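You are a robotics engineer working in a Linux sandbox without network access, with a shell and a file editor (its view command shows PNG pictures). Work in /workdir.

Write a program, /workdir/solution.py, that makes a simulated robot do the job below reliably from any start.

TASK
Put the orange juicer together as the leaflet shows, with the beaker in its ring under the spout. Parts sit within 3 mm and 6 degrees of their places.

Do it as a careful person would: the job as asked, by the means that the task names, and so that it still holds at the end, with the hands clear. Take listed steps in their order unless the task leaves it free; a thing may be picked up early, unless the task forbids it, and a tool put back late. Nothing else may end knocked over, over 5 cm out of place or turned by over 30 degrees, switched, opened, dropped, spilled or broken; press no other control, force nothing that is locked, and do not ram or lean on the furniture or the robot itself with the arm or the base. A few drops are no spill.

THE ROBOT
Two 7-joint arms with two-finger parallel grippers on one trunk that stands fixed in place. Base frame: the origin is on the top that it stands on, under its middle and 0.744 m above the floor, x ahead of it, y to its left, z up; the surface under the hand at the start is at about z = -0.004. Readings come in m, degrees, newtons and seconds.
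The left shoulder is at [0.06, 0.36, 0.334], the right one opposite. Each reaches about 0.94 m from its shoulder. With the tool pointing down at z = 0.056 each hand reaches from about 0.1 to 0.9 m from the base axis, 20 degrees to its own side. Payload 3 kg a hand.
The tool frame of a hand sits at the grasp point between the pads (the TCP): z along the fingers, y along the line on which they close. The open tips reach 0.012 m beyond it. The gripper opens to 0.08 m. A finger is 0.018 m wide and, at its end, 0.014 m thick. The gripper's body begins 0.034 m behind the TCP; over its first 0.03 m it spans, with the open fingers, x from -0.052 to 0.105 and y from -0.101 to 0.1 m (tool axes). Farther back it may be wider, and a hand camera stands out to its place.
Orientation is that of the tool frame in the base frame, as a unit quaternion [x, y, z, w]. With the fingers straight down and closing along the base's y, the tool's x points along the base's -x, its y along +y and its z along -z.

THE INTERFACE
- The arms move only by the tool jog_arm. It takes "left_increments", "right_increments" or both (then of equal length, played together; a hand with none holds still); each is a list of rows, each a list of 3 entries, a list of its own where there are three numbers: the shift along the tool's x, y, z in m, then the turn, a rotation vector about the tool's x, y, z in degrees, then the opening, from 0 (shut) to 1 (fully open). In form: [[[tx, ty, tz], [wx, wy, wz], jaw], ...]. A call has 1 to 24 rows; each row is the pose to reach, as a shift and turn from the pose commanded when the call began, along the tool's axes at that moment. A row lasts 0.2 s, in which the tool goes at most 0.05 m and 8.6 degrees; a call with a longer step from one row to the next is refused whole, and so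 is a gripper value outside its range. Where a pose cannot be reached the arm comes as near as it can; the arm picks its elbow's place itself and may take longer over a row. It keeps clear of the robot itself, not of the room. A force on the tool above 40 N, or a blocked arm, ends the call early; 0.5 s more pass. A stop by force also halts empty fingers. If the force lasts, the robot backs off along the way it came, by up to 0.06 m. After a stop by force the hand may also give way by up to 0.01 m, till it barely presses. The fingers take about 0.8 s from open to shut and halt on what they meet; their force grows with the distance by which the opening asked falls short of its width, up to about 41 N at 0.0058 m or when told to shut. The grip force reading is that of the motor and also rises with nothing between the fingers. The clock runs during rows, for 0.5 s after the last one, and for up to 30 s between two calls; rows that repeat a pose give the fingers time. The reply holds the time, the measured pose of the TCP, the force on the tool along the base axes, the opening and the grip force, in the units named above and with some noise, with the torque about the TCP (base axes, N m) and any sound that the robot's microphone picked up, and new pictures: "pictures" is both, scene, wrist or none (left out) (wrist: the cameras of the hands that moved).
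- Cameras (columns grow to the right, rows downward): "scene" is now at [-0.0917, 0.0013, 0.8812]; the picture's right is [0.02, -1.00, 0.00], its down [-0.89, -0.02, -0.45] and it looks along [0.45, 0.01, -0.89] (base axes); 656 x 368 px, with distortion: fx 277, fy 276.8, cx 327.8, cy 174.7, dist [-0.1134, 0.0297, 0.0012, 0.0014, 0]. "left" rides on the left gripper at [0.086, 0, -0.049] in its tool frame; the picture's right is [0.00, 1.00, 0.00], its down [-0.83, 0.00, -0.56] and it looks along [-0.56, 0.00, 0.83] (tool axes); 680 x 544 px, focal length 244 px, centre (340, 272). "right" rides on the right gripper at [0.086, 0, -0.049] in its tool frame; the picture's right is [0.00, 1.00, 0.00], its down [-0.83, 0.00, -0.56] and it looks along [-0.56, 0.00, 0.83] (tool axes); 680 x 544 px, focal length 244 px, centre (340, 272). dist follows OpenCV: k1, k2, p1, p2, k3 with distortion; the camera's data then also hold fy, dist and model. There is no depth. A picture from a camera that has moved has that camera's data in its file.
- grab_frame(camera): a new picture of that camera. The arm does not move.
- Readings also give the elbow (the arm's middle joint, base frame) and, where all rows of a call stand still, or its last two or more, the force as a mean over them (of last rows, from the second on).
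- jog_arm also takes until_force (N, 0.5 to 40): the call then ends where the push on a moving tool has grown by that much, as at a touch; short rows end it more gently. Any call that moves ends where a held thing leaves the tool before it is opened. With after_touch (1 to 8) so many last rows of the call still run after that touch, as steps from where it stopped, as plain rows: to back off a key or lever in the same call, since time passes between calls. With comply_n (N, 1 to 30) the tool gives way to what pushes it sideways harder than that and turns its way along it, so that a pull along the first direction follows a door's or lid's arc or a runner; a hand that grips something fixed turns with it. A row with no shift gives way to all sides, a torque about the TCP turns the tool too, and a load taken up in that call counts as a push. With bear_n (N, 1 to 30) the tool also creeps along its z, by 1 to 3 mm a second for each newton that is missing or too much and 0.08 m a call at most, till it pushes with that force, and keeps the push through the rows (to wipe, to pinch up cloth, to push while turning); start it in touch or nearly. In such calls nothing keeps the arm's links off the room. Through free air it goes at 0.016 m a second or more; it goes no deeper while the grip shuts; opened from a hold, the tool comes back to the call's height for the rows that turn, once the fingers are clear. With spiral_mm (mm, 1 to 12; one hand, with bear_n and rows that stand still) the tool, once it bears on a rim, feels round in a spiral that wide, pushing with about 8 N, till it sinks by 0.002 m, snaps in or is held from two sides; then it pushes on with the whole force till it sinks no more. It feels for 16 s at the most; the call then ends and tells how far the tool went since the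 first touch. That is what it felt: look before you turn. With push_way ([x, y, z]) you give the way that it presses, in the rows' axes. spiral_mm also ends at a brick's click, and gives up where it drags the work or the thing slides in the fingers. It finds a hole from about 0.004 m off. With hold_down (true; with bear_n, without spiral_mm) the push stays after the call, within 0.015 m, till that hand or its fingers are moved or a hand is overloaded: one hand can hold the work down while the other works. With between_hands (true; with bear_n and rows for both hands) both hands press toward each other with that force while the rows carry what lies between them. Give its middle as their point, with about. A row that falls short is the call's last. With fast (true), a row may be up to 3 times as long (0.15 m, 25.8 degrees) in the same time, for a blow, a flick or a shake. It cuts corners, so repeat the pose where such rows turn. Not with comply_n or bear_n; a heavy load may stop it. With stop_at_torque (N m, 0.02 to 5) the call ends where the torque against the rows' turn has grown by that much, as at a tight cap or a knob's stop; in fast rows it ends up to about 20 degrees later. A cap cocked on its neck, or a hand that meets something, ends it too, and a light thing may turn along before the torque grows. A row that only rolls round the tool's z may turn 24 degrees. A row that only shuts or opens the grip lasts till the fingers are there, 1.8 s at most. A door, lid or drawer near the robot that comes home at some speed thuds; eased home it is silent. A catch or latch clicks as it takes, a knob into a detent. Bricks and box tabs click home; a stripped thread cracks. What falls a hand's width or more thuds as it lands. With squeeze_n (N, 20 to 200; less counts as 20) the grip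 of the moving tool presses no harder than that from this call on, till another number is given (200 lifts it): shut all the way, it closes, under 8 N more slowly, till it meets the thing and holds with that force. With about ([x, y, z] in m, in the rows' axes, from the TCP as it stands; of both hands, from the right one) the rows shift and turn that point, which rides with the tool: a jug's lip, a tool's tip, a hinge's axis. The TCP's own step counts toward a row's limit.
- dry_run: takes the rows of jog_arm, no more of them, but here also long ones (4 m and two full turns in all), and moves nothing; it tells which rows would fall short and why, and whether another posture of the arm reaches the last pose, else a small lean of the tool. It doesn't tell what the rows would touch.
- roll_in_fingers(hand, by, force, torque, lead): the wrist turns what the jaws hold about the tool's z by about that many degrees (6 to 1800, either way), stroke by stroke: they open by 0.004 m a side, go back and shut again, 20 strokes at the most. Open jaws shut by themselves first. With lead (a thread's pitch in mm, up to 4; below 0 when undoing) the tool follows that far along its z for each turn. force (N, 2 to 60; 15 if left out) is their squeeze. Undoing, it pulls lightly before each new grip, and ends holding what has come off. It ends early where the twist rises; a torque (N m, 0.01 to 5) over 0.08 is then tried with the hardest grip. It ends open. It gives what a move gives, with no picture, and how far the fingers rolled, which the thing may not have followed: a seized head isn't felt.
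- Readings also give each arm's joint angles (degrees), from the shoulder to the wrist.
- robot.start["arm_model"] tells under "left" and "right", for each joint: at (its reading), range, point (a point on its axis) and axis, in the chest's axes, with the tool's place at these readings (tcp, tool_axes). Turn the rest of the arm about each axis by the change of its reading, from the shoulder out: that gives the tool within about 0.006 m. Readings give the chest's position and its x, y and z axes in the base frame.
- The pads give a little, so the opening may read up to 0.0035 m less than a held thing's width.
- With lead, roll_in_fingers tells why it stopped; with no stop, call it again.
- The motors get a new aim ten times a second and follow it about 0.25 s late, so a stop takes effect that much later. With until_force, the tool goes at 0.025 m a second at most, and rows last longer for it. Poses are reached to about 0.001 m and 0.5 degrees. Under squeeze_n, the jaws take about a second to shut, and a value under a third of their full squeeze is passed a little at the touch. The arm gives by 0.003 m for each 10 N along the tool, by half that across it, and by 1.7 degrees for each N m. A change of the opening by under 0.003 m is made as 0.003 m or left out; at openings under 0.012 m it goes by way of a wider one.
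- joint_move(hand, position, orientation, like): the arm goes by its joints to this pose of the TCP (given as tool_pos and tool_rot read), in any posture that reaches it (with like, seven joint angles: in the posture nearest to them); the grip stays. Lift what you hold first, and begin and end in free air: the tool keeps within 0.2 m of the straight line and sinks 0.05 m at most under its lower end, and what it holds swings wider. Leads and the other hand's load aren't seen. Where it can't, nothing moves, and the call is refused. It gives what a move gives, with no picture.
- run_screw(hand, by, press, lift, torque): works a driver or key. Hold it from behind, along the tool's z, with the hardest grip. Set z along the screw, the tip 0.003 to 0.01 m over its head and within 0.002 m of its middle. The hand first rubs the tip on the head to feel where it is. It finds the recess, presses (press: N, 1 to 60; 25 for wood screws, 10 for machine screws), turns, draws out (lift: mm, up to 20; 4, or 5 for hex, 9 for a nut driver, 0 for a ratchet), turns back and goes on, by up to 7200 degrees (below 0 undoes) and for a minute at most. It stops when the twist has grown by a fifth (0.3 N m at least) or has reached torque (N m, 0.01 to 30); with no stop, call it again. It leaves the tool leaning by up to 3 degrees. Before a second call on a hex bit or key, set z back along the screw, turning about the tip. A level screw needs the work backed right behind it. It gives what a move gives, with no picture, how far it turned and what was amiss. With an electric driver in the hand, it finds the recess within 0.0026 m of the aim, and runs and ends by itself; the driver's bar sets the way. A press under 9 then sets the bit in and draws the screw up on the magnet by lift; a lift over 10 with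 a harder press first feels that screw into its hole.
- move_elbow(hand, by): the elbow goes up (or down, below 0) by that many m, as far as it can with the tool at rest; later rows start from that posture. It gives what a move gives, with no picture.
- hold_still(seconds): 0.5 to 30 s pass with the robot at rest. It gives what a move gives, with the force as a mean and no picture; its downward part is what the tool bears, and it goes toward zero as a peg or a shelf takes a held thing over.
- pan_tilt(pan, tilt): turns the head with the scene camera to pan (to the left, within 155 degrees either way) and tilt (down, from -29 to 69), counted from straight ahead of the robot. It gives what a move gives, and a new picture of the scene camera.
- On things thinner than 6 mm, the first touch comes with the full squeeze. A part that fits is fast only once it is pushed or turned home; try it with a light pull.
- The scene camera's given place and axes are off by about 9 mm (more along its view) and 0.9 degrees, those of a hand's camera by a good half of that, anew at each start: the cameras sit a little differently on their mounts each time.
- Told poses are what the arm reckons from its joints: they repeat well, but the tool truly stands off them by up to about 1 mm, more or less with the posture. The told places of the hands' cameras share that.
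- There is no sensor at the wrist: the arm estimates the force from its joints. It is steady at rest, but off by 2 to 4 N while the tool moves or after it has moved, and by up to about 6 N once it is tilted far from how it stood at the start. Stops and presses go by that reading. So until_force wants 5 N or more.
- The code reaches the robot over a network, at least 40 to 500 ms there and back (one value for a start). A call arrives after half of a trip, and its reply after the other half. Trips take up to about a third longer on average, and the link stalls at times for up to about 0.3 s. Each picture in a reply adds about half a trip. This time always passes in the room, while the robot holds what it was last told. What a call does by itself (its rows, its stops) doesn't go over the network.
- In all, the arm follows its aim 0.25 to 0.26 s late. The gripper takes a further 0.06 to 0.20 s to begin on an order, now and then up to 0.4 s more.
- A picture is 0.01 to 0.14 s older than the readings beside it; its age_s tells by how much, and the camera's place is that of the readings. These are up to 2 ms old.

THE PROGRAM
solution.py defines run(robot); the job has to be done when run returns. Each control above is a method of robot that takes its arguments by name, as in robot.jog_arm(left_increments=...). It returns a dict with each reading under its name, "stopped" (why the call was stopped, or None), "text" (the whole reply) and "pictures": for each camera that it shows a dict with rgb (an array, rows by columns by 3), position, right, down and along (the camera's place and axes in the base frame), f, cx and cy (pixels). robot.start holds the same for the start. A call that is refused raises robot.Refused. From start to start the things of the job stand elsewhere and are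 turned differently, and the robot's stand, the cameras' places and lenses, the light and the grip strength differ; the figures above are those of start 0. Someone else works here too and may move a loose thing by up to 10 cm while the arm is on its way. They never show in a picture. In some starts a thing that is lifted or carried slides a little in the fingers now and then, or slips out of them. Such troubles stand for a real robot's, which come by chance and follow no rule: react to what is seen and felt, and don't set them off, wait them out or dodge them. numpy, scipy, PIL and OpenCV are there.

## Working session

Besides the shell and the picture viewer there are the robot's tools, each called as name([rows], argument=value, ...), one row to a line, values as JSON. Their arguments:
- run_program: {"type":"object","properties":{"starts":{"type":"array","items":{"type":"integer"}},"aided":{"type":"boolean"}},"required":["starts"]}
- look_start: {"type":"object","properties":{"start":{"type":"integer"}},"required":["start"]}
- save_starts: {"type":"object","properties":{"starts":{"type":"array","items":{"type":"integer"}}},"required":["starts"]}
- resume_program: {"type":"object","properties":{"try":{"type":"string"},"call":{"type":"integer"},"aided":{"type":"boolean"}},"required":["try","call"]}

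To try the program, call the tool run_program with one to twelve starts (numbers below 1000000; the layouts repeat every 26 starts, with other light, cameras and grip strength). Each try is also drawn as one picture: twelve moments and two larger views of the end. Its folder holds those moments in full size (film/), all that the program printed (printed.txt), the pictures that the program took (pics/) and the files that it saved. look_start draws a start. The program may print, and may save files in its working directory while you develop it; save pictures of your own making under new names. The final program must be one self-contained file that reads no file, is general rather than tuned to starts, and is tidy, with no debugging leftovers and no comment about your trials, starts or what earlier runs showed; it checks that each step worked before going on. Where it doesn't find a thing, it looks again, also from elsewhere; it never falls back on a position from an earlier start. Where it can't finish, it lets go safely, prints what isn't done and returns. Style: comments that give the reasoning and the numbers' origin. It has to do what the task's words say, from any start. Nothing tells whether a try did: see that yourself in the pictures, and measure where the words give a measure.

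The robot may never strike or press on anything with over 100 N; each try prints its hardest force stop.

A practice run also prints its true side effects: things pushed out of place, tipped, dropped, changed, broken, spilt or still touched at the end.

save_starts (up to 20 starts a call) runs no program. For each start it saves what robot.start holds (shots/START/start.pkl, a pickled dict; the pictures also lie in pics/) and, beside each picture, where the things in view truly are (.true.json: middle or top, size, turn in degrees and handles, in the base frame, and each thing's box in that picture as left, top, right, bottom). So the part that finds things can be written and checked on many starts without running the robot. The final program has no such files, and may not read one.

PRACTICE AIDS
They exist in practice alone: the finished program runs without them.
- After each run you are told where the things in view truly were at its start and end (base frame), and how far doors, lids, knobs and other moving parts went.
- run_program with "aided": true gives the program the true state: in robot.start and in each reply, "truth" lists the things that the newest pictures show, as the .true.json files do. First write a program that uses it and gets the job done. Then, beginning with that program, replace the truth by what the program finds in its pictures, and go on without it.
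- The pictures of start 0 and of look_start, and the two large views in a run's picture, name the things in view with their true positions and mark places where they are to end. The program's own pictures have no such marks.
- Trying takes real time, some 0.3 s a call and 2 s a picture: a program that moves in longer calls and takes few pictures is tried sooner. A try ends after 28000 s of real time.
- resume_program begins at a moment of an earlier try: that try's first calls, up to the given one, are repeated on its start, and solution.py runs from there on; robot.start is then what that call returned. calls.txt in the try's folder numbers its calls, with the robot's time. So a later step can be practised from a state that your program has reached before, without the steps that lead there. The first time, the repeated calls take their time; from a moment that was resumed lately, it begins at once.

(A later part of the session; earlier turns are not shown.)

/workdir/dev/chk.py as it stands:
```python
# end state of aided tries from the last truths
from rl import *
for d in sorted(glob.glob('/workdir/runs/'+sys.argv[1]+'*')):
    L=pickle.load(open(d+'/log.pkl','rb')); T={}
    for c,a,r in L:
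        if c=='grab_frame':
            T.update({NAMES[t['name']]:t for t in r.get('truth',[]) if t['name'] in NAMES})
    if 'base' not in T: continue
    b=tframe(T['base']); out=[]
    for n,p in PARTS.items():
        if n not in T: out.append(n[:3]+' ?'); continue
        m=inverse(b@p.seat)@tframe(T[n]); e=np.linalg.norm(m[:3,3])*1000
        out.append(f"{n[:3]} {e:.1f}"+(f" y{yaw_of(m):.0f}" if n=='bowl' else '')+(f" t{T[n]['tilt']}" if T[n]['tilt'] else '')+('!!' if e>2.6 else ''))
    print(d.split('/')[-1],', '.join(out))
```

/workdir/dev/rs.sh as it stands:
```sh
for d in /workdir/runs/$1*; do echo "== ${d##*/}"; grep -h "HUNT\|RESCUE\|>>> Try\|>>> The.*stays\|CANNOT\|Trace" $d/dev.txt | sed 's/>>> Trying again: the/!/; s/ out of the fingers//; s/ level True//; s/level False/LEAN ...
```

```bash
cd /workdir/dev && python3 chk.py 031 | grep '!!\|y-\?[4-9]\|y-\?[0-9][0-9]'; sh rs.sh 031_start151 150; sh rs.sh 031_start157 150;  sh rs.sh 031_start164 150; sh rs.sh 031_start171 150; for d in ../runs/02[5-9]* ../runs/03*; do sed -n '/bowl is in its/,/strainer is in its/p' $d/dev.txt | grep "PLAN strainer\|  grip" | head -2 | tr '\n' ' ' | grep -v "', 0, " | sed "s/^/${d##*t} /; s/cpu.*change//; s/  */ /g" | cut -c1-110; done
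```

```text
== 031_start151
[216] ! lemon slipped.
[234] HUNT lemon 4 True 0.76 0.53 [331.6 242.4 25] cerr [0.4 0.2 0] tilt 113/113
[234] RESCUE right -20 62 skew 0 at [-23. -0. 5] w 46.85 end 31
[256] ! jaws shut to 000 m on the lemon.
[277] HUNT lemon 4 True 0.76 0.57 [328.5 255.9 25] cerr [-0.2 0.7 0] tilt 113/113
[277] RESCUE left -30 58 skew 0 at [-23. -0. 5] w 46.85 end 25
[295] ! jaws shut to 000 m on the lemon.
[310] HUNT lemon 4 True 0.77 0.56 [331.3 278.7 25] cerr [0.2 0.6 0] tilt 113/113
[310] RESCUE left 50 -36 skew 0 at [-23. -0. 5] w 44.15 end 27
[327] ! jaws shut to 000 m on the lemon.
[341] HUNT lemon 4 True 0.77 0.56 [333.8 298.1 25] cerr [-0.2 0.8 0] tilt 113/113
[341] RESCUE right 0 0 skew 41 at [ 1.3 -3.5 12] w 51.34 end 113
[386] HUNT lemon 4 True 0.67 0.44 [378.2 -95.7 25] cerr [0.5 0.4 0] tilt 113/113
[386] RESCUE right 50 -35 skew 0 at [-0. 0. 15] w 41.78 end 28
[426] HUNT lemon 4 True 0.77 0.57 [ 226.1 -161.6 -0] err [ 0.1 0.4 -0]
[505] ! orange is not plainly seen in its seat.
[525] HUNT orange 4 True 0.72 0.36 [186.3 68.9 139] err [-0.7 -0.1 -1] LEANS
== 031_start157
[65] ! beaker slipped.
[79] HUNT beaker 4 True 0.40 0.18 [375.5 171. 19] cerr [-1.6 7.5 1. ] tilt 88/88
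[92] HUNT beaker 4 True 0.56 0.27 [311.5 127.2 19] cerr [-0.3 0.3 1. ] tilt 88/88
[92] RESCUE left -20 68 skew 15 at [-25. 1.2 65. ] w 50.34 end 14.99
[110] ! beaker slipped.
[124] HUNT beaker 4 True 0.62 0.32 [310. 121.2 19] cerr [-0.9 0.6 1. ] tilt 88/88
[124] RESCUE left 30 -46 skew 0 at [-25. -0. 38] w 47.81 end 12
[142] ! beaker slipped.
[156] HUNT beaker 4 True 0.63 0.28 [312.8 118.9 19] cerr [-1.1 1.1 1. ] tilt 88/88
[156] RESCUE right -10 70 skew 0 at [-25. -0. 38] w 48.17 end 8
[205] HUNT beaker 4 True 0.60 0.45 [311.4 -3.7 -6] err [-0.6 0.3 0]
== 031_start164
[86] ! beaker slipped.
[106] HUNT beaker 4 True 0.49 0.20 [267.9 -42.1 18] cerr [-0.8 0.4 -0] tilt 88/88
[106] RESCUE right 0 0 skew 0 at [-6. -0. 28] w 54.79 end 88
[148] HUNT beaker 4 True 0.68 0.37 [250.7 -35.2 18] cerr [0.1 0.2 0] tilt 88/88
[148] RESCUE left 40 -48 skew 0 at [ 0. 0. 63] w 58.10 end 0
[175] ! beaker slipped.
[195] HUNT beaker 4 True 0.59 0.30 [151.5 160. 18] cerr [ 0. -0.8 -0] tilt 88/88
[214] HUNT beaker 4 True 0.79 0.48 [149.8 161.1 18] cerr [-1.7 -0.4 -0] tilt 88/88
[214] RESCUE right 10 10 skew 0 at [ 0. 0. 27] w 54.79 end 88
[261] HUNT beaker 4 True 0.70 0.42 [274.3 -41.1 18] cerr [-0.7 0.3 -0] tilt 88/88
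[261] RESCUE left 40 -48 skew 0 at [ 0. 0. 63] w 58.10 end 0
[313] HUNT beaker 4 True 0.52 0.39 [212.1 -59.1 -7] err [ 0.1 -0.1 0]
== 031_start171
[109] ! spindle slipped.
[129] HUNT spindle 4 True 0.42 0.64 [152.4 106.7 -4] err [ 0.4 -0.3 -0] yaw 2.2
[155] ! spindle slipped.
[175] HUNT spindle 4 True 0.43 0.65 [152.3 106.2 -4] err [ 0.3 0.2 -0] yaw 0.0
[279] ! strainer has swung round in the fingers.
[305] HUNT strainer 4 True 0.76 0.49 [333.1 -90.6 -9] err [ 0.1 -0.6 -0]
72 [142] PLAN strainer 4.55 ('left', -10, True) [ 0.2 -0.2 -0.6 -0.1 -0.1 -0. ] w 31.20 err [0.1 0.4 0.4] 
138 [319] PLAN strainer 3.34 ('left', -5, True) [ 0.1 -0. -1. -0. -0.1 -0. ] w 31.00 err [0.7 0.6 1.1] 
145 [220] PLAN strainer 4.09 ('left', -10, True) [-4.4 -0.2 -0.7 -0.4 23.9 0.1] w 31.10 cerr [-1.3 -1.1 2.9] t
150 [164] PLAN strainer 4.57 ('left', -10, True) [ 0.2 -0.2 -1.6 0. -0.3 -0.1] w 31.00 err [-0.7 -0. 0.7] tilt
151 [148] PLAN strainer 5.29 ('left', -10, True) [ 0.3 -0.1 -0.7 -0.2 -0.4 -0. ] w 30.90 err [0.2 1.1 0.7] 
164 [424] PLAN strainer 3.29 ('left', -5, True) [ 0.4 -0.2 -1.7 0.2 0. 0. ] w 31.20 err [-0.7 1.5 0.3] 
```

```bash
cd /workdir/dev; wc -l src/*; cat build.sh; cat src/00_head.py; cat src/68_plans.py
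```

```text
     1 src/00_head.py
   111 src/10_geometry.py
   109 src/20_kinematics.py
   256 src/30_collision.py
    98 src/40_arm.py
   158 src/50_shapes.py
    44 src/55_parts.py
   267 src/60_vision.py
   399 src/65_world.py
   108 src/68_plans.py
   148 src/70_mover.py
   186 src/75_fitter.py
   213 src/80_job.py
  2098 total
cd /workdir/dev
if [ "$1" = final ]; then cat src/*.py > ../solution.py; else cat src/*.py tail.py $1 > ../solution.py; fi
python3 -m pyflakes ../solution.py 2>/dev/null; python3 -c "import ast;ast.parse(open('/workdir/solution.py').read())"
"""Put the orange juicer together as its leaflet shows."""
# ---------------------------------------------------------------------------
# Grips, and the ways to a part and to its seat. Costs are in points; an easy way has about one.
# ---------------------------------------------------------------------------
HOVER = 0.07  # from this height over a grip, the camera sees the part and all within 0.1 m of it
BOWL_WALL = 0.0665  # radius of the middle of the wall
# Turns, one after the other, by which a keyed part feels for its fit. The steps are smaller than the
# play; the lemon cone's hexagonal hole can't be seen, so its steps cover all 60 degrees.
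FEELING_TURNS = {"lemon cone": (8, 8, 8, 6, -38, -8, -8), "spindle": (5, -10, 15, -20), "bowl": (2.5, -5, 7.5, -10)}


def downward(yaw, pitch=0.0):
    return rot(Z, yaw) @ FINGERS_DOWN @ rot(Y, pitch)


def tip_depth(pitch):
    """How far the corner of a finger tip reaches below the TCP."""
    return np.abs(rot(Y, pitch)[Z]) @ (0.009, 0, 0.012)


def grips(part, pitch):
    """Tool poses in the part's frame.

    The bowl is too wide for the jaws, so they take its wall, away from the spout. That wall has
    24 flats, and the pads go on the middle of one: from a corner they would creep along it.
    """
    height = part.grip + tip_depth(pitch) - tip_depth(0)
    if part.name == "bowl":
        return [upright(0, 0, 0, bearing) @ pose((0, BOWL_WALL, height), downward(flip, pitch))
                for bearing in np.arange(-127.5, 128, 15) for flip in (0, 180)]
    if part.name == "base":
        return [pose(height * UP, downward(yaw, pitch)) for yaw in range(30, 360, 60)]
    return [pose(height * UP, downward(90, pitch))]


def pinches(part, frame, pitch):
    """(cost, part, grip) wherever level jaws find a hold on a part that has fallen over.

    The cost grows as the pads meet it askew. Above its axis they can take the beaker by rim and bottom.
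    """
    edges, length = SHAPES[part.name].at(frame).edges, heights(part.name, np.eye(4))[1]
    normals = np.concatenate([edges["faces"], unit(edges["faces"].sum(1, keepdims=True))], 1)
    lowest = heights(part.name, frame)[0] + tip_depth(pitch) + 0.0005
    for along, rise, yaw in product((0.37, 0.5, 0.85), (0, 0.006, 0.025), range(0, 360, 15)):
        x, y, z = placed(frame, along * length * UP)
        tool = pose((x, y, max(z + rise, lowest)), downward(bearing_of(frame) + yaw, pitch))
        points = placed(inverse(tool), edges["point"])
        on_pads = np.flatnonzero((np.abs(points[:, X]) < 0.008) & (np.abs(points[:, Z] - 0.002) < 0.008))
        if not len(on_pads) or points[:, Z].min() < -0.031:  # the hand's body begins at -0.034
            continue
        ends = on_pads[[points[on_pads, Y].argmin(), points[on_pads, Y].argmax()]]
        centre, width = points[ends, Y].mean(), np.ptp(points[ends, Y])
        squareness = (normals[ends] @ tool[:3, Y] * [[-1], [1]]).max(1).min()
        aside, _, below = rot(Y, pitch) @ points.T
        passed = (np.abs(aside) < 0.016) & (below < tip_depth(pitch))  # by the fingers on their way down
        span = 2 * np.abs(points[passed, Y] - centre).max()
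        if squareness > 0.6 and span < FULL_OPENING - 0.003:
            yield (20 * (1 - squareness) + 150 * np.maximum(span - 0.062, 0) + 60 * rise,
                   replace(part, opening=min(span + 0.02, FULL_OPENING), width=width, fallen=True),
                   inverse(frame) @ tool @ pose((0, centre, 0)))


def putting(part, grip):
    """The tool's axes for putting a part down: as upright as the hand's body allows or, failing that, as it lies."""
    axes = downward(0, np.arange(-70, 71))
    foot = (placed(inverse(grip), SHAPES[part.name].edges["point"]) @ axes[:, Z].T).min(0)
    room = (HAND_BALLS[:, :3] @ axes[:, Z].T - HAND_BALLS[:, 3:]).min(0) - foot
    tilts = np.where(room > 0.004, np.degrees(np.arccos(np.clip(axes[:, Z] @ grip[Z, :3], -1, 1))), np.inf)
    wanted = part.lying[0] if part.fallen and part.lying and tilts.min() > part.rocking else 0
    return pose(axes=axes[np.abs(tilts - wanted).argmin()])


def alike(part, frame):
    """Frames in which the part fills the same room."""
    return [frame @ upright(0, 0, 0, turn) for turn in range(0, 360, part.period or 5)]


def ways_to_pick(part, frame, grip):
    """The spout tells the bowl's yaw, so it should point to the camera's side, where the wall doesn't hide it."""
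    cost = 0.5 * (1 + grip[Y, X]) * (part.name == "bowl")
    if part.name == "base":  # the pads should push it, and not draw it along by friction
        cost = 2 * abs(unit(part.seat[:3, 3]) @ grip[:3, X])
    tools = [same @ grip for same in alike(part, frame)]
    return [([raised(tool, HOVER), tool], cost + 8 * abs(tool[Z, Y])) for tool in tools]  # level jaws clear a tilted part


def way_in(part, seat):
    """From the seat to the place over it. The beaker comes from outside, since the fork all but touches its rim."""
    return part.lift * UP - 0.012 * seat[:3, Y] * (part.name == "beaker")


def ways_to_seat(part, seat, grip):
    """The ring tells the base's yaw, so it should lie on the camera's side, where the part doesn't hide it."""
    tools = [same @ grip for same in alike(part, seat)]
    return [([shifted(tool, way_in(part, seat)), tool], 0.3 * (1 + tool[:3, X] @ seat[:3, Y])) for tool in tools]


def swept_balls(part, grip):
    """Balls round the room that the hand needs to turn a part in its seat and to let go."""
    hand, turns = hand_balls(part.opening), np.cumsum((0,) + FEELING_TURNS.get(part.name, ()))
    return np.vstack([balls_at(inverse(grip) @ upright(0, 0, 0, turn) @ grip, hand)
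                      for turn in {turns.min(), 0, turns.max()}])


def palm_fits(tool, prisms):
    """Whether the hand's body stays off the parts that its fingers reach into; their bulk is a little generous."""
    return ball_clearance(prisms, tool[:3, 3], tool[:3, :3], HAND_BALLS).min() > 0
```

```bash
cd /workdir/dev; cat src/10_geometry.py src/20_kinematics.py src/30_collision.py
```

```text
from contextlib import suppress
from copy import copy
from dataclasses import dataclass, field, replace
from itertools import product

import cv2
import numpy as np
from scipy.spatial import ConvexHull
from scipy.spatial.transform import Rotation


class Trouble(Exception):
    """A step did not work; the message says what was seen or felt."""


class Slip(Trouble):
    """A part has left the hand."""


class Stuck(Exception):
    """The job can't go on, and trying again would not help."""


# ---------------------------------------------------------------------------
# Poses: 4 x 4 matrices, lengths in metres, angles in degrees
# ---------------------------------------------------------------------------
X, Y, Z = 0, 1, 2
UP = np.array([0.0, 0.0, 1.0])
FINGERS_DOWN = np.diag([-1.0, 1.0, -1.0])


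def rot(axis, degrees):
    """Rotation matrices about a coordinate axis, for one angle or an array."""
    angle = np.radians(np.asarray(degrees, float))
    i, j = (axis + 1) % 3, (axis + 2) % 3
    matrix = np.zeros(angle.shape + (3, 3))
    matrix[..., axis, axis] = 1
    matrix[..., i, i] = matrix[..., j, j] = np.cos(angle)
    matrix[..., j, i] = np.sin(angle)
    matrix[..., i, j] = -np.sin(angle)
    return matrix


def pose(position=(0, 0, 0), axes=np.eye(3)):
    matrix = np.eye(4)
    matrix[:3, :3], matrix[:3, 3] = axes, position
    return matrix


def upright(x, y, z, yaw=0.0):
    return pose((x, y, z), rot(Z, yaw))


def shifted(frame, step):
    """The frame moved by a step given in base axes."""
    return pose(frame[:3, 3] + step, frame[:3, :3])


def raised(frame, height):
    return shifted(frame, height * UP)


def turned(frame, yaw):
    """The frame turned about the vertical through its origin."""
    return pose(frame[:3, 3], rot(Z, yaw) @ frame[:3, :3])


def inverse(frame):
    return pose(-frame[:3, 3] @ frame[:3, :3], frame[:3, :3].T)


def nudged(frame, twist):
    """The frame moved by a shift and a rotation vector (radians), both along its own axes."""
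    return frame @ pose(twist[:3], Rotation.from_rotvec(twist[3:]).as_matrix())


def twist_between(a, b):
    move = inverse(a) @ b
    return np.concatenate([move[:3, 3], Rotation.from_matrix(move[:3, :3]).as_rotvec()])


def placed(frame, points):
    return np.asarray(points) @ frame[:3, :3].T + frame[:3, 3]


def yaw_of(frame):
    return np.degrees(np.arctan2(frame[1, 0] - frame[0, 1], frame[0, 0] + frame[1, 1]))


def tilt_of(frame):
    return np.degrees(np.arccos(np.clip(frame[2, 2], -1, 1)))


def bearing_of(frame):
    """The direction toward which a frame is tilted."""
    return np.degrees(np.arctan2(frame[Y, Z], frame[X, Z]))


def wrapped(angle, period=360.0):
    return (angle + period / 2) % period - period / 2


def apart(a, b):
    """Distance between two frames as seen from above."""
    return np.linalg.norm(a[:2, 3] - b[:2, 3])


def unit(vectors):
    return vectors / (np.linalg.norm(vectors, axis=-1, keepdims=True) + 1e-12)


# ---------------------------------------------------------------------------
# Arm kinematics. Link lengths, signs and ranges are those of the robot's
# arm_model with all joints turned to zero.
# ---------------------------------------------------------------------------
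SIDES = ("left", "right")
SHOULDER = {"left": np.array([0.06, 0.36, 0.334]), "right": np.array([0.06, -0.36, 0.334])}
JOINT_SIGNS = {"left": np.array([-1.0, 1, -1, 1, -1, 1, -1]), "right": np.ones(7)}
JOINT_RANGE = np.array([[-164.0, 164], [-99, 99], [-164, 164], [6, 170],
                        [-164, 164], [-33, 179], [-209, 119]])  # the elbow folds shut at 170
SHOULDER_TO_ELBOW = np.array([0.0825, 0, 0.316])
ELBOW_TO_WRIST = np.array([-0.0825, 0, 0.384])
WRIST_TO_TCP = np.array([-0.088, 0, 0.207])
LAST_JOINT_SAMPLES = np.arange(-205.0, 116.0, 5.0)


def link_frames(side, joints):
    """(origin, axes) of shoulder, upper arm, forearm, wrist and tool, for postures (..., 7)."""
    q = np.asarray(joints, float) * JOINT_SIGNS[side]
    leaning = rot(Z, q[..., 0]) @ rot(Y, q[..., 1])
    upper = leaning @ rot(Z, q[..., 2])
    elbow = SHOULDER[side] + upper @ SHOULDER_TO_ELBOW
    bent = upper @ rot(Y, q[..., 3])
    wrist = elbow + bent @ ELBOW_TO_WRIST
    forearm = bent @ rot(Z, q[..., 4])
    last = forearm @ rot(Y, q[..., 5])
    tool = wrist + last @ WRIST_TO_TCP, last @ rot(Z, q[..., 6])
    return (SHOULDER[side], leaning), (elbow, upper), (wrist, forearm), (wrist, last), tool


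def tool_pose(side, joints):
    return pose(*link_frames(side, joints)[-1])


def postures(side, tool):
    """All postures that reach a tool pose, in closed form; NaN where there is none.

    The last joint's angle is the free parameter. It fixes the wrist's place, whose distance
    from the shoulder gives the elbow's bend. Wrist and shoulder each have two solutions.
    """
    signs = JOINT_SIGNS[side]
    q7 = LAST_JOINT_SAMPLES * signs[6]
    last = tool[:3, :3] @ rot(Z, -q7)
    reach = SHOULDER[side] - tool[:3, 3] + last @ WRIST_TO_TCP
    a, b = np.linalg.norm(SHOULDER_TO_ELBOW), np.linalg.norm(ELBOW_TO_WRIST)
    straight = np.arcsin(SHOULDER_TO_ELBOW[0] / a) - np.arcsin(ELBOW_TO_WRIST[0] / b)
    found = []
    with np.errstate(invalid="ignore"):
        q4 = np.degrees(straight + np.arccos(((reach ** 2).sum(1) - a * a - b * b) / (2 * a * b)))
        in_forearm = -(rot(Y, -q4) @ SHOULDER_TO_ELBOW + ELBOW_TO_WRIST)
        in_last = np.einsum("nji,nj->ni", last, reach)
        spread = np.arccos(in_forearm[:, Z] / np.hypot(in_last[:, X], in_last[:, Z]))
        for wrist_way in (1, -1):
            q6 = np.degrees(np.arctan2(-in_last[:, X], in_last[:, Z]) + wrist_way * spread)
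            turned = np.einsum("nij,nj->ni", rot(Y, q6), in_last)
            q5 = np.degrees(np.arctan2(0, in_forearm[:, X]) - np.arctan2(turned[:, Y], turned[:, X]))
            upper = last @ rot(Y, -q6) @ rot(Z, -q5) @ rot(Y, -q4)
            for way in (1, -1):
                q1 = np.degrees(np.arctan2(way * upper[:, 1, 2], way * upper[:, 0, 2]))
                q2 = way * np.degrees(np.arccos(np.clip(upper[:, 2, 2], -1, 1)))
                q3 = np.degrees(np.arctan2(way * upper[:, 2, 1], -way * upper[:, 2, 0]))
                found.append(np.stack([q1, q2, q3, q4, q5, q6, q7], 1) * signs)
    middle = JOINT_RANGE.mean(1)
    return wrapped(np.concatenate(found) - middle) + middle


def joint_room(joints):
    """Degrees left to the nearest joint limit; negative beyond it or without a solution."""
    room = np.minimum(joints - JOINT_RANGE[:, 0], JOINT_RANGE[:, 1] - joints).min(-1)
    return np.nan_to_num(room, nan=-1.0)


def reaching(side, tool, room=2.0):
    joints = postures(side, tool)
    return joints[joint_room(joints) > room]


def awkwardness(side, joints):
    """Low for a posture with the elbow up, an untwisted arm and room in every joint."""
    elbow_height = link_frames(side, joints)[1][0][..., Z]
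    twist = np.abs(joints[..., [0, 2, 4]]) @ [0.004, 0.008, 0.006]
    return (twist + 8 * np.maximum(0.58 - elbow_height, 0) + 0.04 * np.maximum(5 - joints[..., 5], 0)
            + 0.15 * np.maximum(14 - joint_room(joints), 0))


def follow(side, joints, tools):
    """Postures (len(tools), n, 7) that the least joint motion passes on a way through tool poses.

    This is close to what the arm does by itself in a jog; like the arm, it spares a joint
    that nears its limit. A posture that loses the way turns to NaN.
    """
    nudges = np.vstack([np.zeros(7), 0.01 * np.eye(7)])
    passed = []
    for tool in tools:
        for _ in range(5):
            tcp, axes = link_frames(side, joints[:, None] + nudges)[-1]
            turn = np.cross(axes, tool[:3, :3], axisa=-2, axisb=-2).sum(-2) / 2
            miss = np.concatenate([tool[:3, 3] - tcp, 0.3 * turn], -1)
            slope = (miss[:, :1] - miss[:, 1:]) / 0.01
            ease = np.ones(joints.shape + (1,))
            for _ in range(2):
                damped = np.swapaxes(slope, 1, 2) @ (ease * slope) + 1e-9 * np.eye(6)
                step = (ease * slope @ np.linalg.solve(damped, miss[:, 0, :, None]))[..., 0]
                room = np.where(step > 0, JOINT_RANGE[:, 1] - joints, joints - JOINT_RANGE[:, 0])
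                ease = np.clip((room - 4) / 10, 0.1, 1)[..., None] ** 2
            joints = joints + step / np.maximum(np.abs(step).max(1, keepdims=True) / 12, 1)
        passed.append(np.where(np.linalg.norm(miss[:, :1], axis=2) < 0.001, joints, np.nan))
    return np.array(passed)


# ---------------------------------------------------------------------------
# Clearances. The moving arm is a set of balls, whatever stands still a set of prisms.
# The robot's sizes come from its data sheet and from calibrated pictures of it.
# ---------------------------------------------------------------------------
def prism(frame, half_x, half_y, radius, bottom, top, wall=np.inf, padding=0.0):
    """A rectangle with a border of radius around it, drawn out along the frame's z; a tube, if it has a wall."""
    return frame @ pose((0, 0, (bottom + top) / 2)), (half_x, half_y, (top - bottom) / 2, radius, wall, padding)


def rod(start, end, radius):
    start, end = np.asarray(start, float), np.asarray(end, float)
    axes = Rotation.align_vectors([end - start], [UP])[0].as_matrix()
    return prism(pose(start, axes), 0, 0, radius, 0, np.linalg.norm(end - start))


def gaps(prisms, points):
    """Signed distances (..., prisms) from points (..., 3) to the prisms."""
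    frames, sizes = (np.array(column, np.float32) for column in zip(*prisms))
    flat = points.reshape(-1, 3).astype(np.float32)
    over = [np.abs(flat @ frames[:, :3, k].T - (frames[:, :3, k] * frames[:, :3, 3]).sum(1)) - sizes[:, k]
            for k in (X, Y, Z)]
    aside = np.sqrt(np.maximum(over[X], 0) ** 2 + np.maximum(over[Y], 0) ** 2) - sizes[:, 3]
    aside = np.maximum(aside, -aside - sizes[:, 4])
    outside = np.sqrt(np.maximum(aside, 0) ** 2 + np.maximum(over[Z], 0) ** 2)
    inside = np.minimum(np.maximum(aside, over[Z]), 0)
    return (outside + inside - sizes[:, 5]).reshape(points.shape[:-1] + (-1,))


def balls(xs, ys, zs, radius):
    return np.array([(x, y, z, radius) for x in xs for y in ys for z in zs], float)


def balls_at(frame, cover):
    return np.c_[placed(frame, cover[:, :3]), cover[:, 3]]


LINK_BALLS = [  # in the order of link_frames
    np.vstack([balls([0], [-0.08, -0.03, 0.03, 0.08], [0], 0.058), balls([0], [-0.035], [-0.06], 0.06),
               balls([0], [0.035], [0.06], 0.06), balls([0], [0], [0.12, 0.17], 0.06)]),
    np.vstack([balls([-0.0825], [0], [-0.1], 0.06), balls([-0.045], [0.025], [-0.045], 0.058),
               balls([0], [-0.06, 0, 0.06], [0], 0.056)]),
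    np.vstack([balls([0], [0], [-0.33, -0.28, -0.22], 0.06), balls([0], [0.045], [-0.175], 0.046),
               balls([0], [0.085], [-0.125, -0.07], 0.036), balls([0], [-0.005, 0.04, 0.082], [0], 0.052)]),
    balls([-0.088], [0], [-0.04, 0.015, 0.07], 0.05),
    np.vstack([balls([-0.02, 0.02], [0], [-0.125], 0.027), balls([0], [-0.066, 0.066], [-0.128], 0.025)])]
LINK_RADII = np.vstack(LINK_BALLS)[:, 3]
SHOULDER_BALLS = slice(0, 8)
BEYOND_ELBOW_BALLS = slice(16, None)
HAND_BALLS = np.vstack([
    balls([-0.015, 0.015], np.linspace(-0.096, 0.096, 9), [-0.041], 0.007),  # underside of the body
    balls([0], np.linspace(-0.074, 0.074, 5), [-0.077], 0.03),
    balls([-0.047], [-0.011, 0.011], [-0.05, -0.075], 0.008),  # the box on its back
    balls([0.092], [-0.008, 0.008], [-0.056], 0.015),  # the camera
    balls([0.045, 0.07], [0], [-0.075], 0.012)])  # its stalk
TRUNK = [rod((-0.007, 0, 0.1), (-0.19, 0, 0.95), 0.025),  # the head's pole
         prism(upright(-0.015, 0, 0), 0.075, 0.025, 0.01, 0, 0.107),  # its clamp
         prism(upright(0, 0, 0), 0, 0, 0.055, 0, 0.06)]
TRUNK += [prism(upright(x - back, y, 0), *sizes) for x, y, _ in SHOULDER.values() for back, *sizes in (
    (0, 0, 0, 0.07, 0, 0.3),  # an arm's column
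    (0.04, 0.04, 0, 0.1, 0, 0.15),  # its foot, with the 0.02 m that the robot keeps from it
    (0.065, 0.06, 0.07, 0.04, 0, 0.03))]  # the plate under that


def hand_balls(opening, load=None):
    """Balls round hand, fingers and what they hold, in the tool frame."""
    pad = opening / 2 + 0.007
    fingers = [balls([-0.003, 0.003], [-pad, pad], [0.005, -0.006], 0.007),
               balls([0], [-pad - 0.008, pad + 0.008], [-0.022], 0.011)]
    return np.vstack([HAND_BALLS] + fingers + ([] if load is None else [load]))


def ball_centres(origin, axes, cover):
    return origin[..., None, :] + cover[:, :3] @ np.swapaxes(axes, -1, -2)


def ball_clearance(prisms, origin, axes, cover):
    """Clearances (..., prisms) of a set of balls from each prism."""
    return (gaps(prisms, ball_centres(origin, axes, cover)) - cover[:, 3:]).min(-2)


def link_centres(side, joints):
    return np.concatenate([ball_centres(*frame, cover)
                           for frame, cover in zip(link_frames(side, joints), LINK_BALLS)], -2)


def arm_clearance(side, joints, prisms, hand):
    """Clearance of the links from the prisms, and of links and hand from their own shoulder."""
    centres = link_centres(side, joints)
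    from_prisms = gaps(prisms, centres[:, SHOULDER_BALLS.stop:]).min(2) - LINK_RADII[SHOULDER_BALLS.stop:]
    far = np.hstack([centres[:, BEYOND_ELBOW_BALLS], ball_centres(*link_frames(side, joints)[-1], hand)])
    radii = np.concatenate([LINK_RADII[BEYOND_ELBOW_BALLS], hand[:, 3]])[:, None] + LINK_RADII[SHOULDER_BALLS]
    from_shoulder = np.linalg.norm(far[:, :, None] - centres[:, None, SHOULDER_BALLS], axis=3) - radii
    return np.minimum(from_prisms.min(1), from_shoulder.min((1, 2)))


def arm_prisms(side, joints):
    """An arm that stands still, as an obstacle for the other, with 0.015 m to spare."""
    links = [prism(pose(centre), 0, 0, 0, 0, 0, padding=radius + 0.015)
             for centre, radius in zip(link_centres(side, joints), LINK_RADII)]
    return links + [prism(tool_pose(side, joints) @ pose((0.026, 0, 0)), 0.08, 0.1, 0, -0.11, 0.012, padding=0.015)]


class Router:
    """Finds straight joint moves that lead from one posture to another through free air.

    The arm keeps a margin from everything, and the hand stays above a floor height. An end
    that breaks these rules may be left or reached on a slope that leads out of the breach.
    """
    MARGIN = 0.03
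    WEIGHTS = np.array([1, 1.5, 1, 1, 0.7, 0.7, 0.4])  # how far each joint swings the arm

    def __init__(self, side, start, goal, prisms, hand, floor, max_tilt, rng):
        self.side, self.prisms, self.hand, self.floor, self.rng = side, prisms, hand, floor, rng
        self.ends = np.array([start, goal])
        self.end_places, self.end_gaps, self.end_lows, end_tilts = self.measure(self.ends)
        self.max_tilt = max(max_tilt, end_tilts.max() + 10)
        self.room = min(joint_room(self.ends).min() - 0.1, 7)

    def measure(self, joints):
        tcp, axes = link_frames(self.side, joints)[-1]
        centres = ball_centres(tcp, axes, self.hand)
        gap = np.minimum((gaps(self.prisms, centres).min(-1) - self.hand[:, 3]).min(-1),
                         arm_clearance(self.side, joints, self.prisms, self.hand))
        lowest = (centres[..., Z] - self.hand[:, 3]).min(-1)
        return tcp, gap, lowest, np.degrees(np.arccos(np.clip(-axes[:, 2, 2], -1, 1)))

    def allowed(self, joints):
        tcp, gap, lowest, tilt = self.measure(joints)
        away = np.linalg.norm(tcp[:, None] - self.end_places, axis=2)
        # Past these angles the elbow swings out behind, and the hand folds back on the forearm.
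        return ((gap >= np.minimum((self.end_gaps - 0.002 + 0.15 * away).min(1), self.MARGIN))
                & (lowest >= np.minimum((self.end_lows - 0.015 + 0.3 * away).min(1), self.floor))
                & (tilt <= self.max_tilt) & (joint_room(joints) >= self.room)
                & (joints[:, 1] > min(-45, self.ends[:, 1].min() - 5)) & (joints[:, 5] < 125))

    def line(self, a, b):
        return np.linspace(a, b, 3 + int(self.length(a, b) / 2.5))

    def length(self, a, b):
        return np.linalg.norm((a - b) * self.WEIGHTS, axis=-1)

    def clear(self, a, b):
        return self.allowed(self.line(a, b)).all()

    def grow(self, tree, target, reach):
        """Extend a tree of ways toward a posture; returns the new way, or None if it is stuck."""
        way = tree[self.length(np.array([way[-1] for way in tree]), target).argmin()]
        share = min(reach / (self.length(way[-1], target) + 1e-9), 1)
        line = self.line(way[-1], way[-1] + share * (target - way[-1]))
        free = np.cumprod(self.allowed(line)).sum()
        if free < min(len(line), 6):
            return None
        tree.append(way + [line[-1 if free == len(line) else free - 3]])
        return tree[-1]

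    def search(self):
        """RRT-connect: trees from both ends grow toward random postures and toward each other."""
        start, goal = self.ends
        trees = [[start]], [[goal]]
        for turn in range(1200):
            own = turn % 2
            if turn < 8:
                above = reaching(self.side, raised(tool_pose(self.side, self.ends[own]), 0.05 * (1 + turn // 2)))
                target = above[self.length(above, self.ends[own]).argmin()] if len(above) else self.ends[own]
            else:
                target = (start + self.rng.uniform(-0.1, 1.1, 7) * (goal - start)
                          + self.rng.normal(size=7) * 25 * self.rng.uniform(0.3, 1.5 + turn / 400)
                          + self.rng.uniform() * np.array([0, -25, 0, -25, 0, 30, 0]))
            way = self.grow(trees[own], target, 70)
            back = way and self.grow(trees[1 - own], way[-1], np.inf)
            if back and self.length(back[-1], way[-1]) < 1e-6:
                return (way + back[-2::-1])[::1 - 2 * own]
        return None

    def tighten(self, way):
        """Drop the corners that can be cut, and pull the others in."""
        for _ in range(12):
            k = 1
            while k < len(way) - 1:
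                if self.clear(way[k - 1], way[k + 1]):
                    del way[k]
                    continue
                aim = way[k - 1] + self.rng.uniform() * (way[k + 1] - way[k - 1])
                moved = way[k] + self.rng.uniform(0, 0.8, 7) * (aim - way[k])
                if self.clear(way[k - 1], moved) and self.clear(moved, way[k + 1]):
                    way[k] = moved
                k += 1
        return way

    def split(self, a, b):
        """joint_move refuses to sink 0.05 m or stray 0.2 m from the straight line; stay well within."""
        tcp = link_frames(self.side, self.line(a, b))[-1][0]
        stray = np.linalg.norm(tcp - np.linspace(tcp[0], tcp[-1], len(tcp)), axis=1).max()
        if stray < 0.12 and tcp[:, Z].min() > min(tcp[0, Z], tcp[-1, Z]) - 0.03:
            return [b]
        return self.split(a, (a + b) / 2) + self.split((a + b) / 2, b)

    def route(self):
        """The postures to hop to, or None."""
        way = list(self.ends) if self.clear(*self.ends) else self.search()
        if way is None:
            return None
        way = self.tighten(way)
        return [hop for a, b in zip(way, way[1:]) for hop in self.split(a, b)]


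@dataclass
class Approach:
    """A jog that is clear from its first tool pose to its last, and the posture to begin it in."""
    tools: list
    joints: np.ndarray
    cost: float


def in_steps(tools, step):
    """Tool poses at most a step apart along straight moves between the given ones."""
    fine = [tools[0]]
    for a, b in zip(tools, tools[1:]):
        count = 1 + int(np.linalg.norm(b[:3, 3] - a[:3, 3]) / step)
        fine += [pose(a[:3, 3] + (b - a)[:3, 3] * (k + 1) / count, b[:3, :3]) for k in range(count)]
    return fine


def crowding(gap):
    """The cost of a clearance: none from 0.025 m on, and steep below 0.008 m."""
    return 30 * np.maximum(0.025 - gap, 0) + 300 * np.maximum(0.008 - gap, 0)


def find_approaches(side, ways, prisms, hand, now, count=1):
    """The best few of the offered ways, each a (tool poses, cost) pair, that an arm can go."""
    offers = []
    for tools, cost in ways:
        fine = np.array(in_steps(tools, 0.02))
        gap = ball_clearance(prisms, fine[:, :3, 3], fine[:, :3, :3], hand).min(0)
        joints = reaching(side, tools[-1]) if gap.min() > 0.002 else []
        if len(joints):
            costs = (cost + crowding(gap).sum() + awkwardness(side, joints)
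                     + 0.001 * np.abs(joints - now).sum(1))
            order = np.argsort(costs)
            tried = np.concatenate([order[:4], order[4::max(len(order) // 8, 1)]])
            offers.append((costs.min(), fine, tools, joints[tried], costs[tried]))
    found = []
    for least, fine, tools, joints, costs in sorted(offers, key=lambda offer: offer[0]):
        if len(found) >= count and found[count - 1].cost < least:
            break
        passed = follow(side, joints, fine[::-1])
        gap = arm_clearance(side, passed.reshape(-1, 7), prisms, hand).reshape(len(fine), -1).min(0)
        room = joint_room(passed).min(0)
        costs = costs + 0.15 * np.maximum(12 - room, 0) + crowding(gap - 0.006)
        costs[~((room > 1.5) & (gap > 0.006))] = np.inf
        if np.isfinite(costs.min()):
            found.append(Approach(tools, passed[-1, costs.argmin()], costs.min()))
            found.sort(key=lambda approach: approach.cost)
    return found[:count]
```

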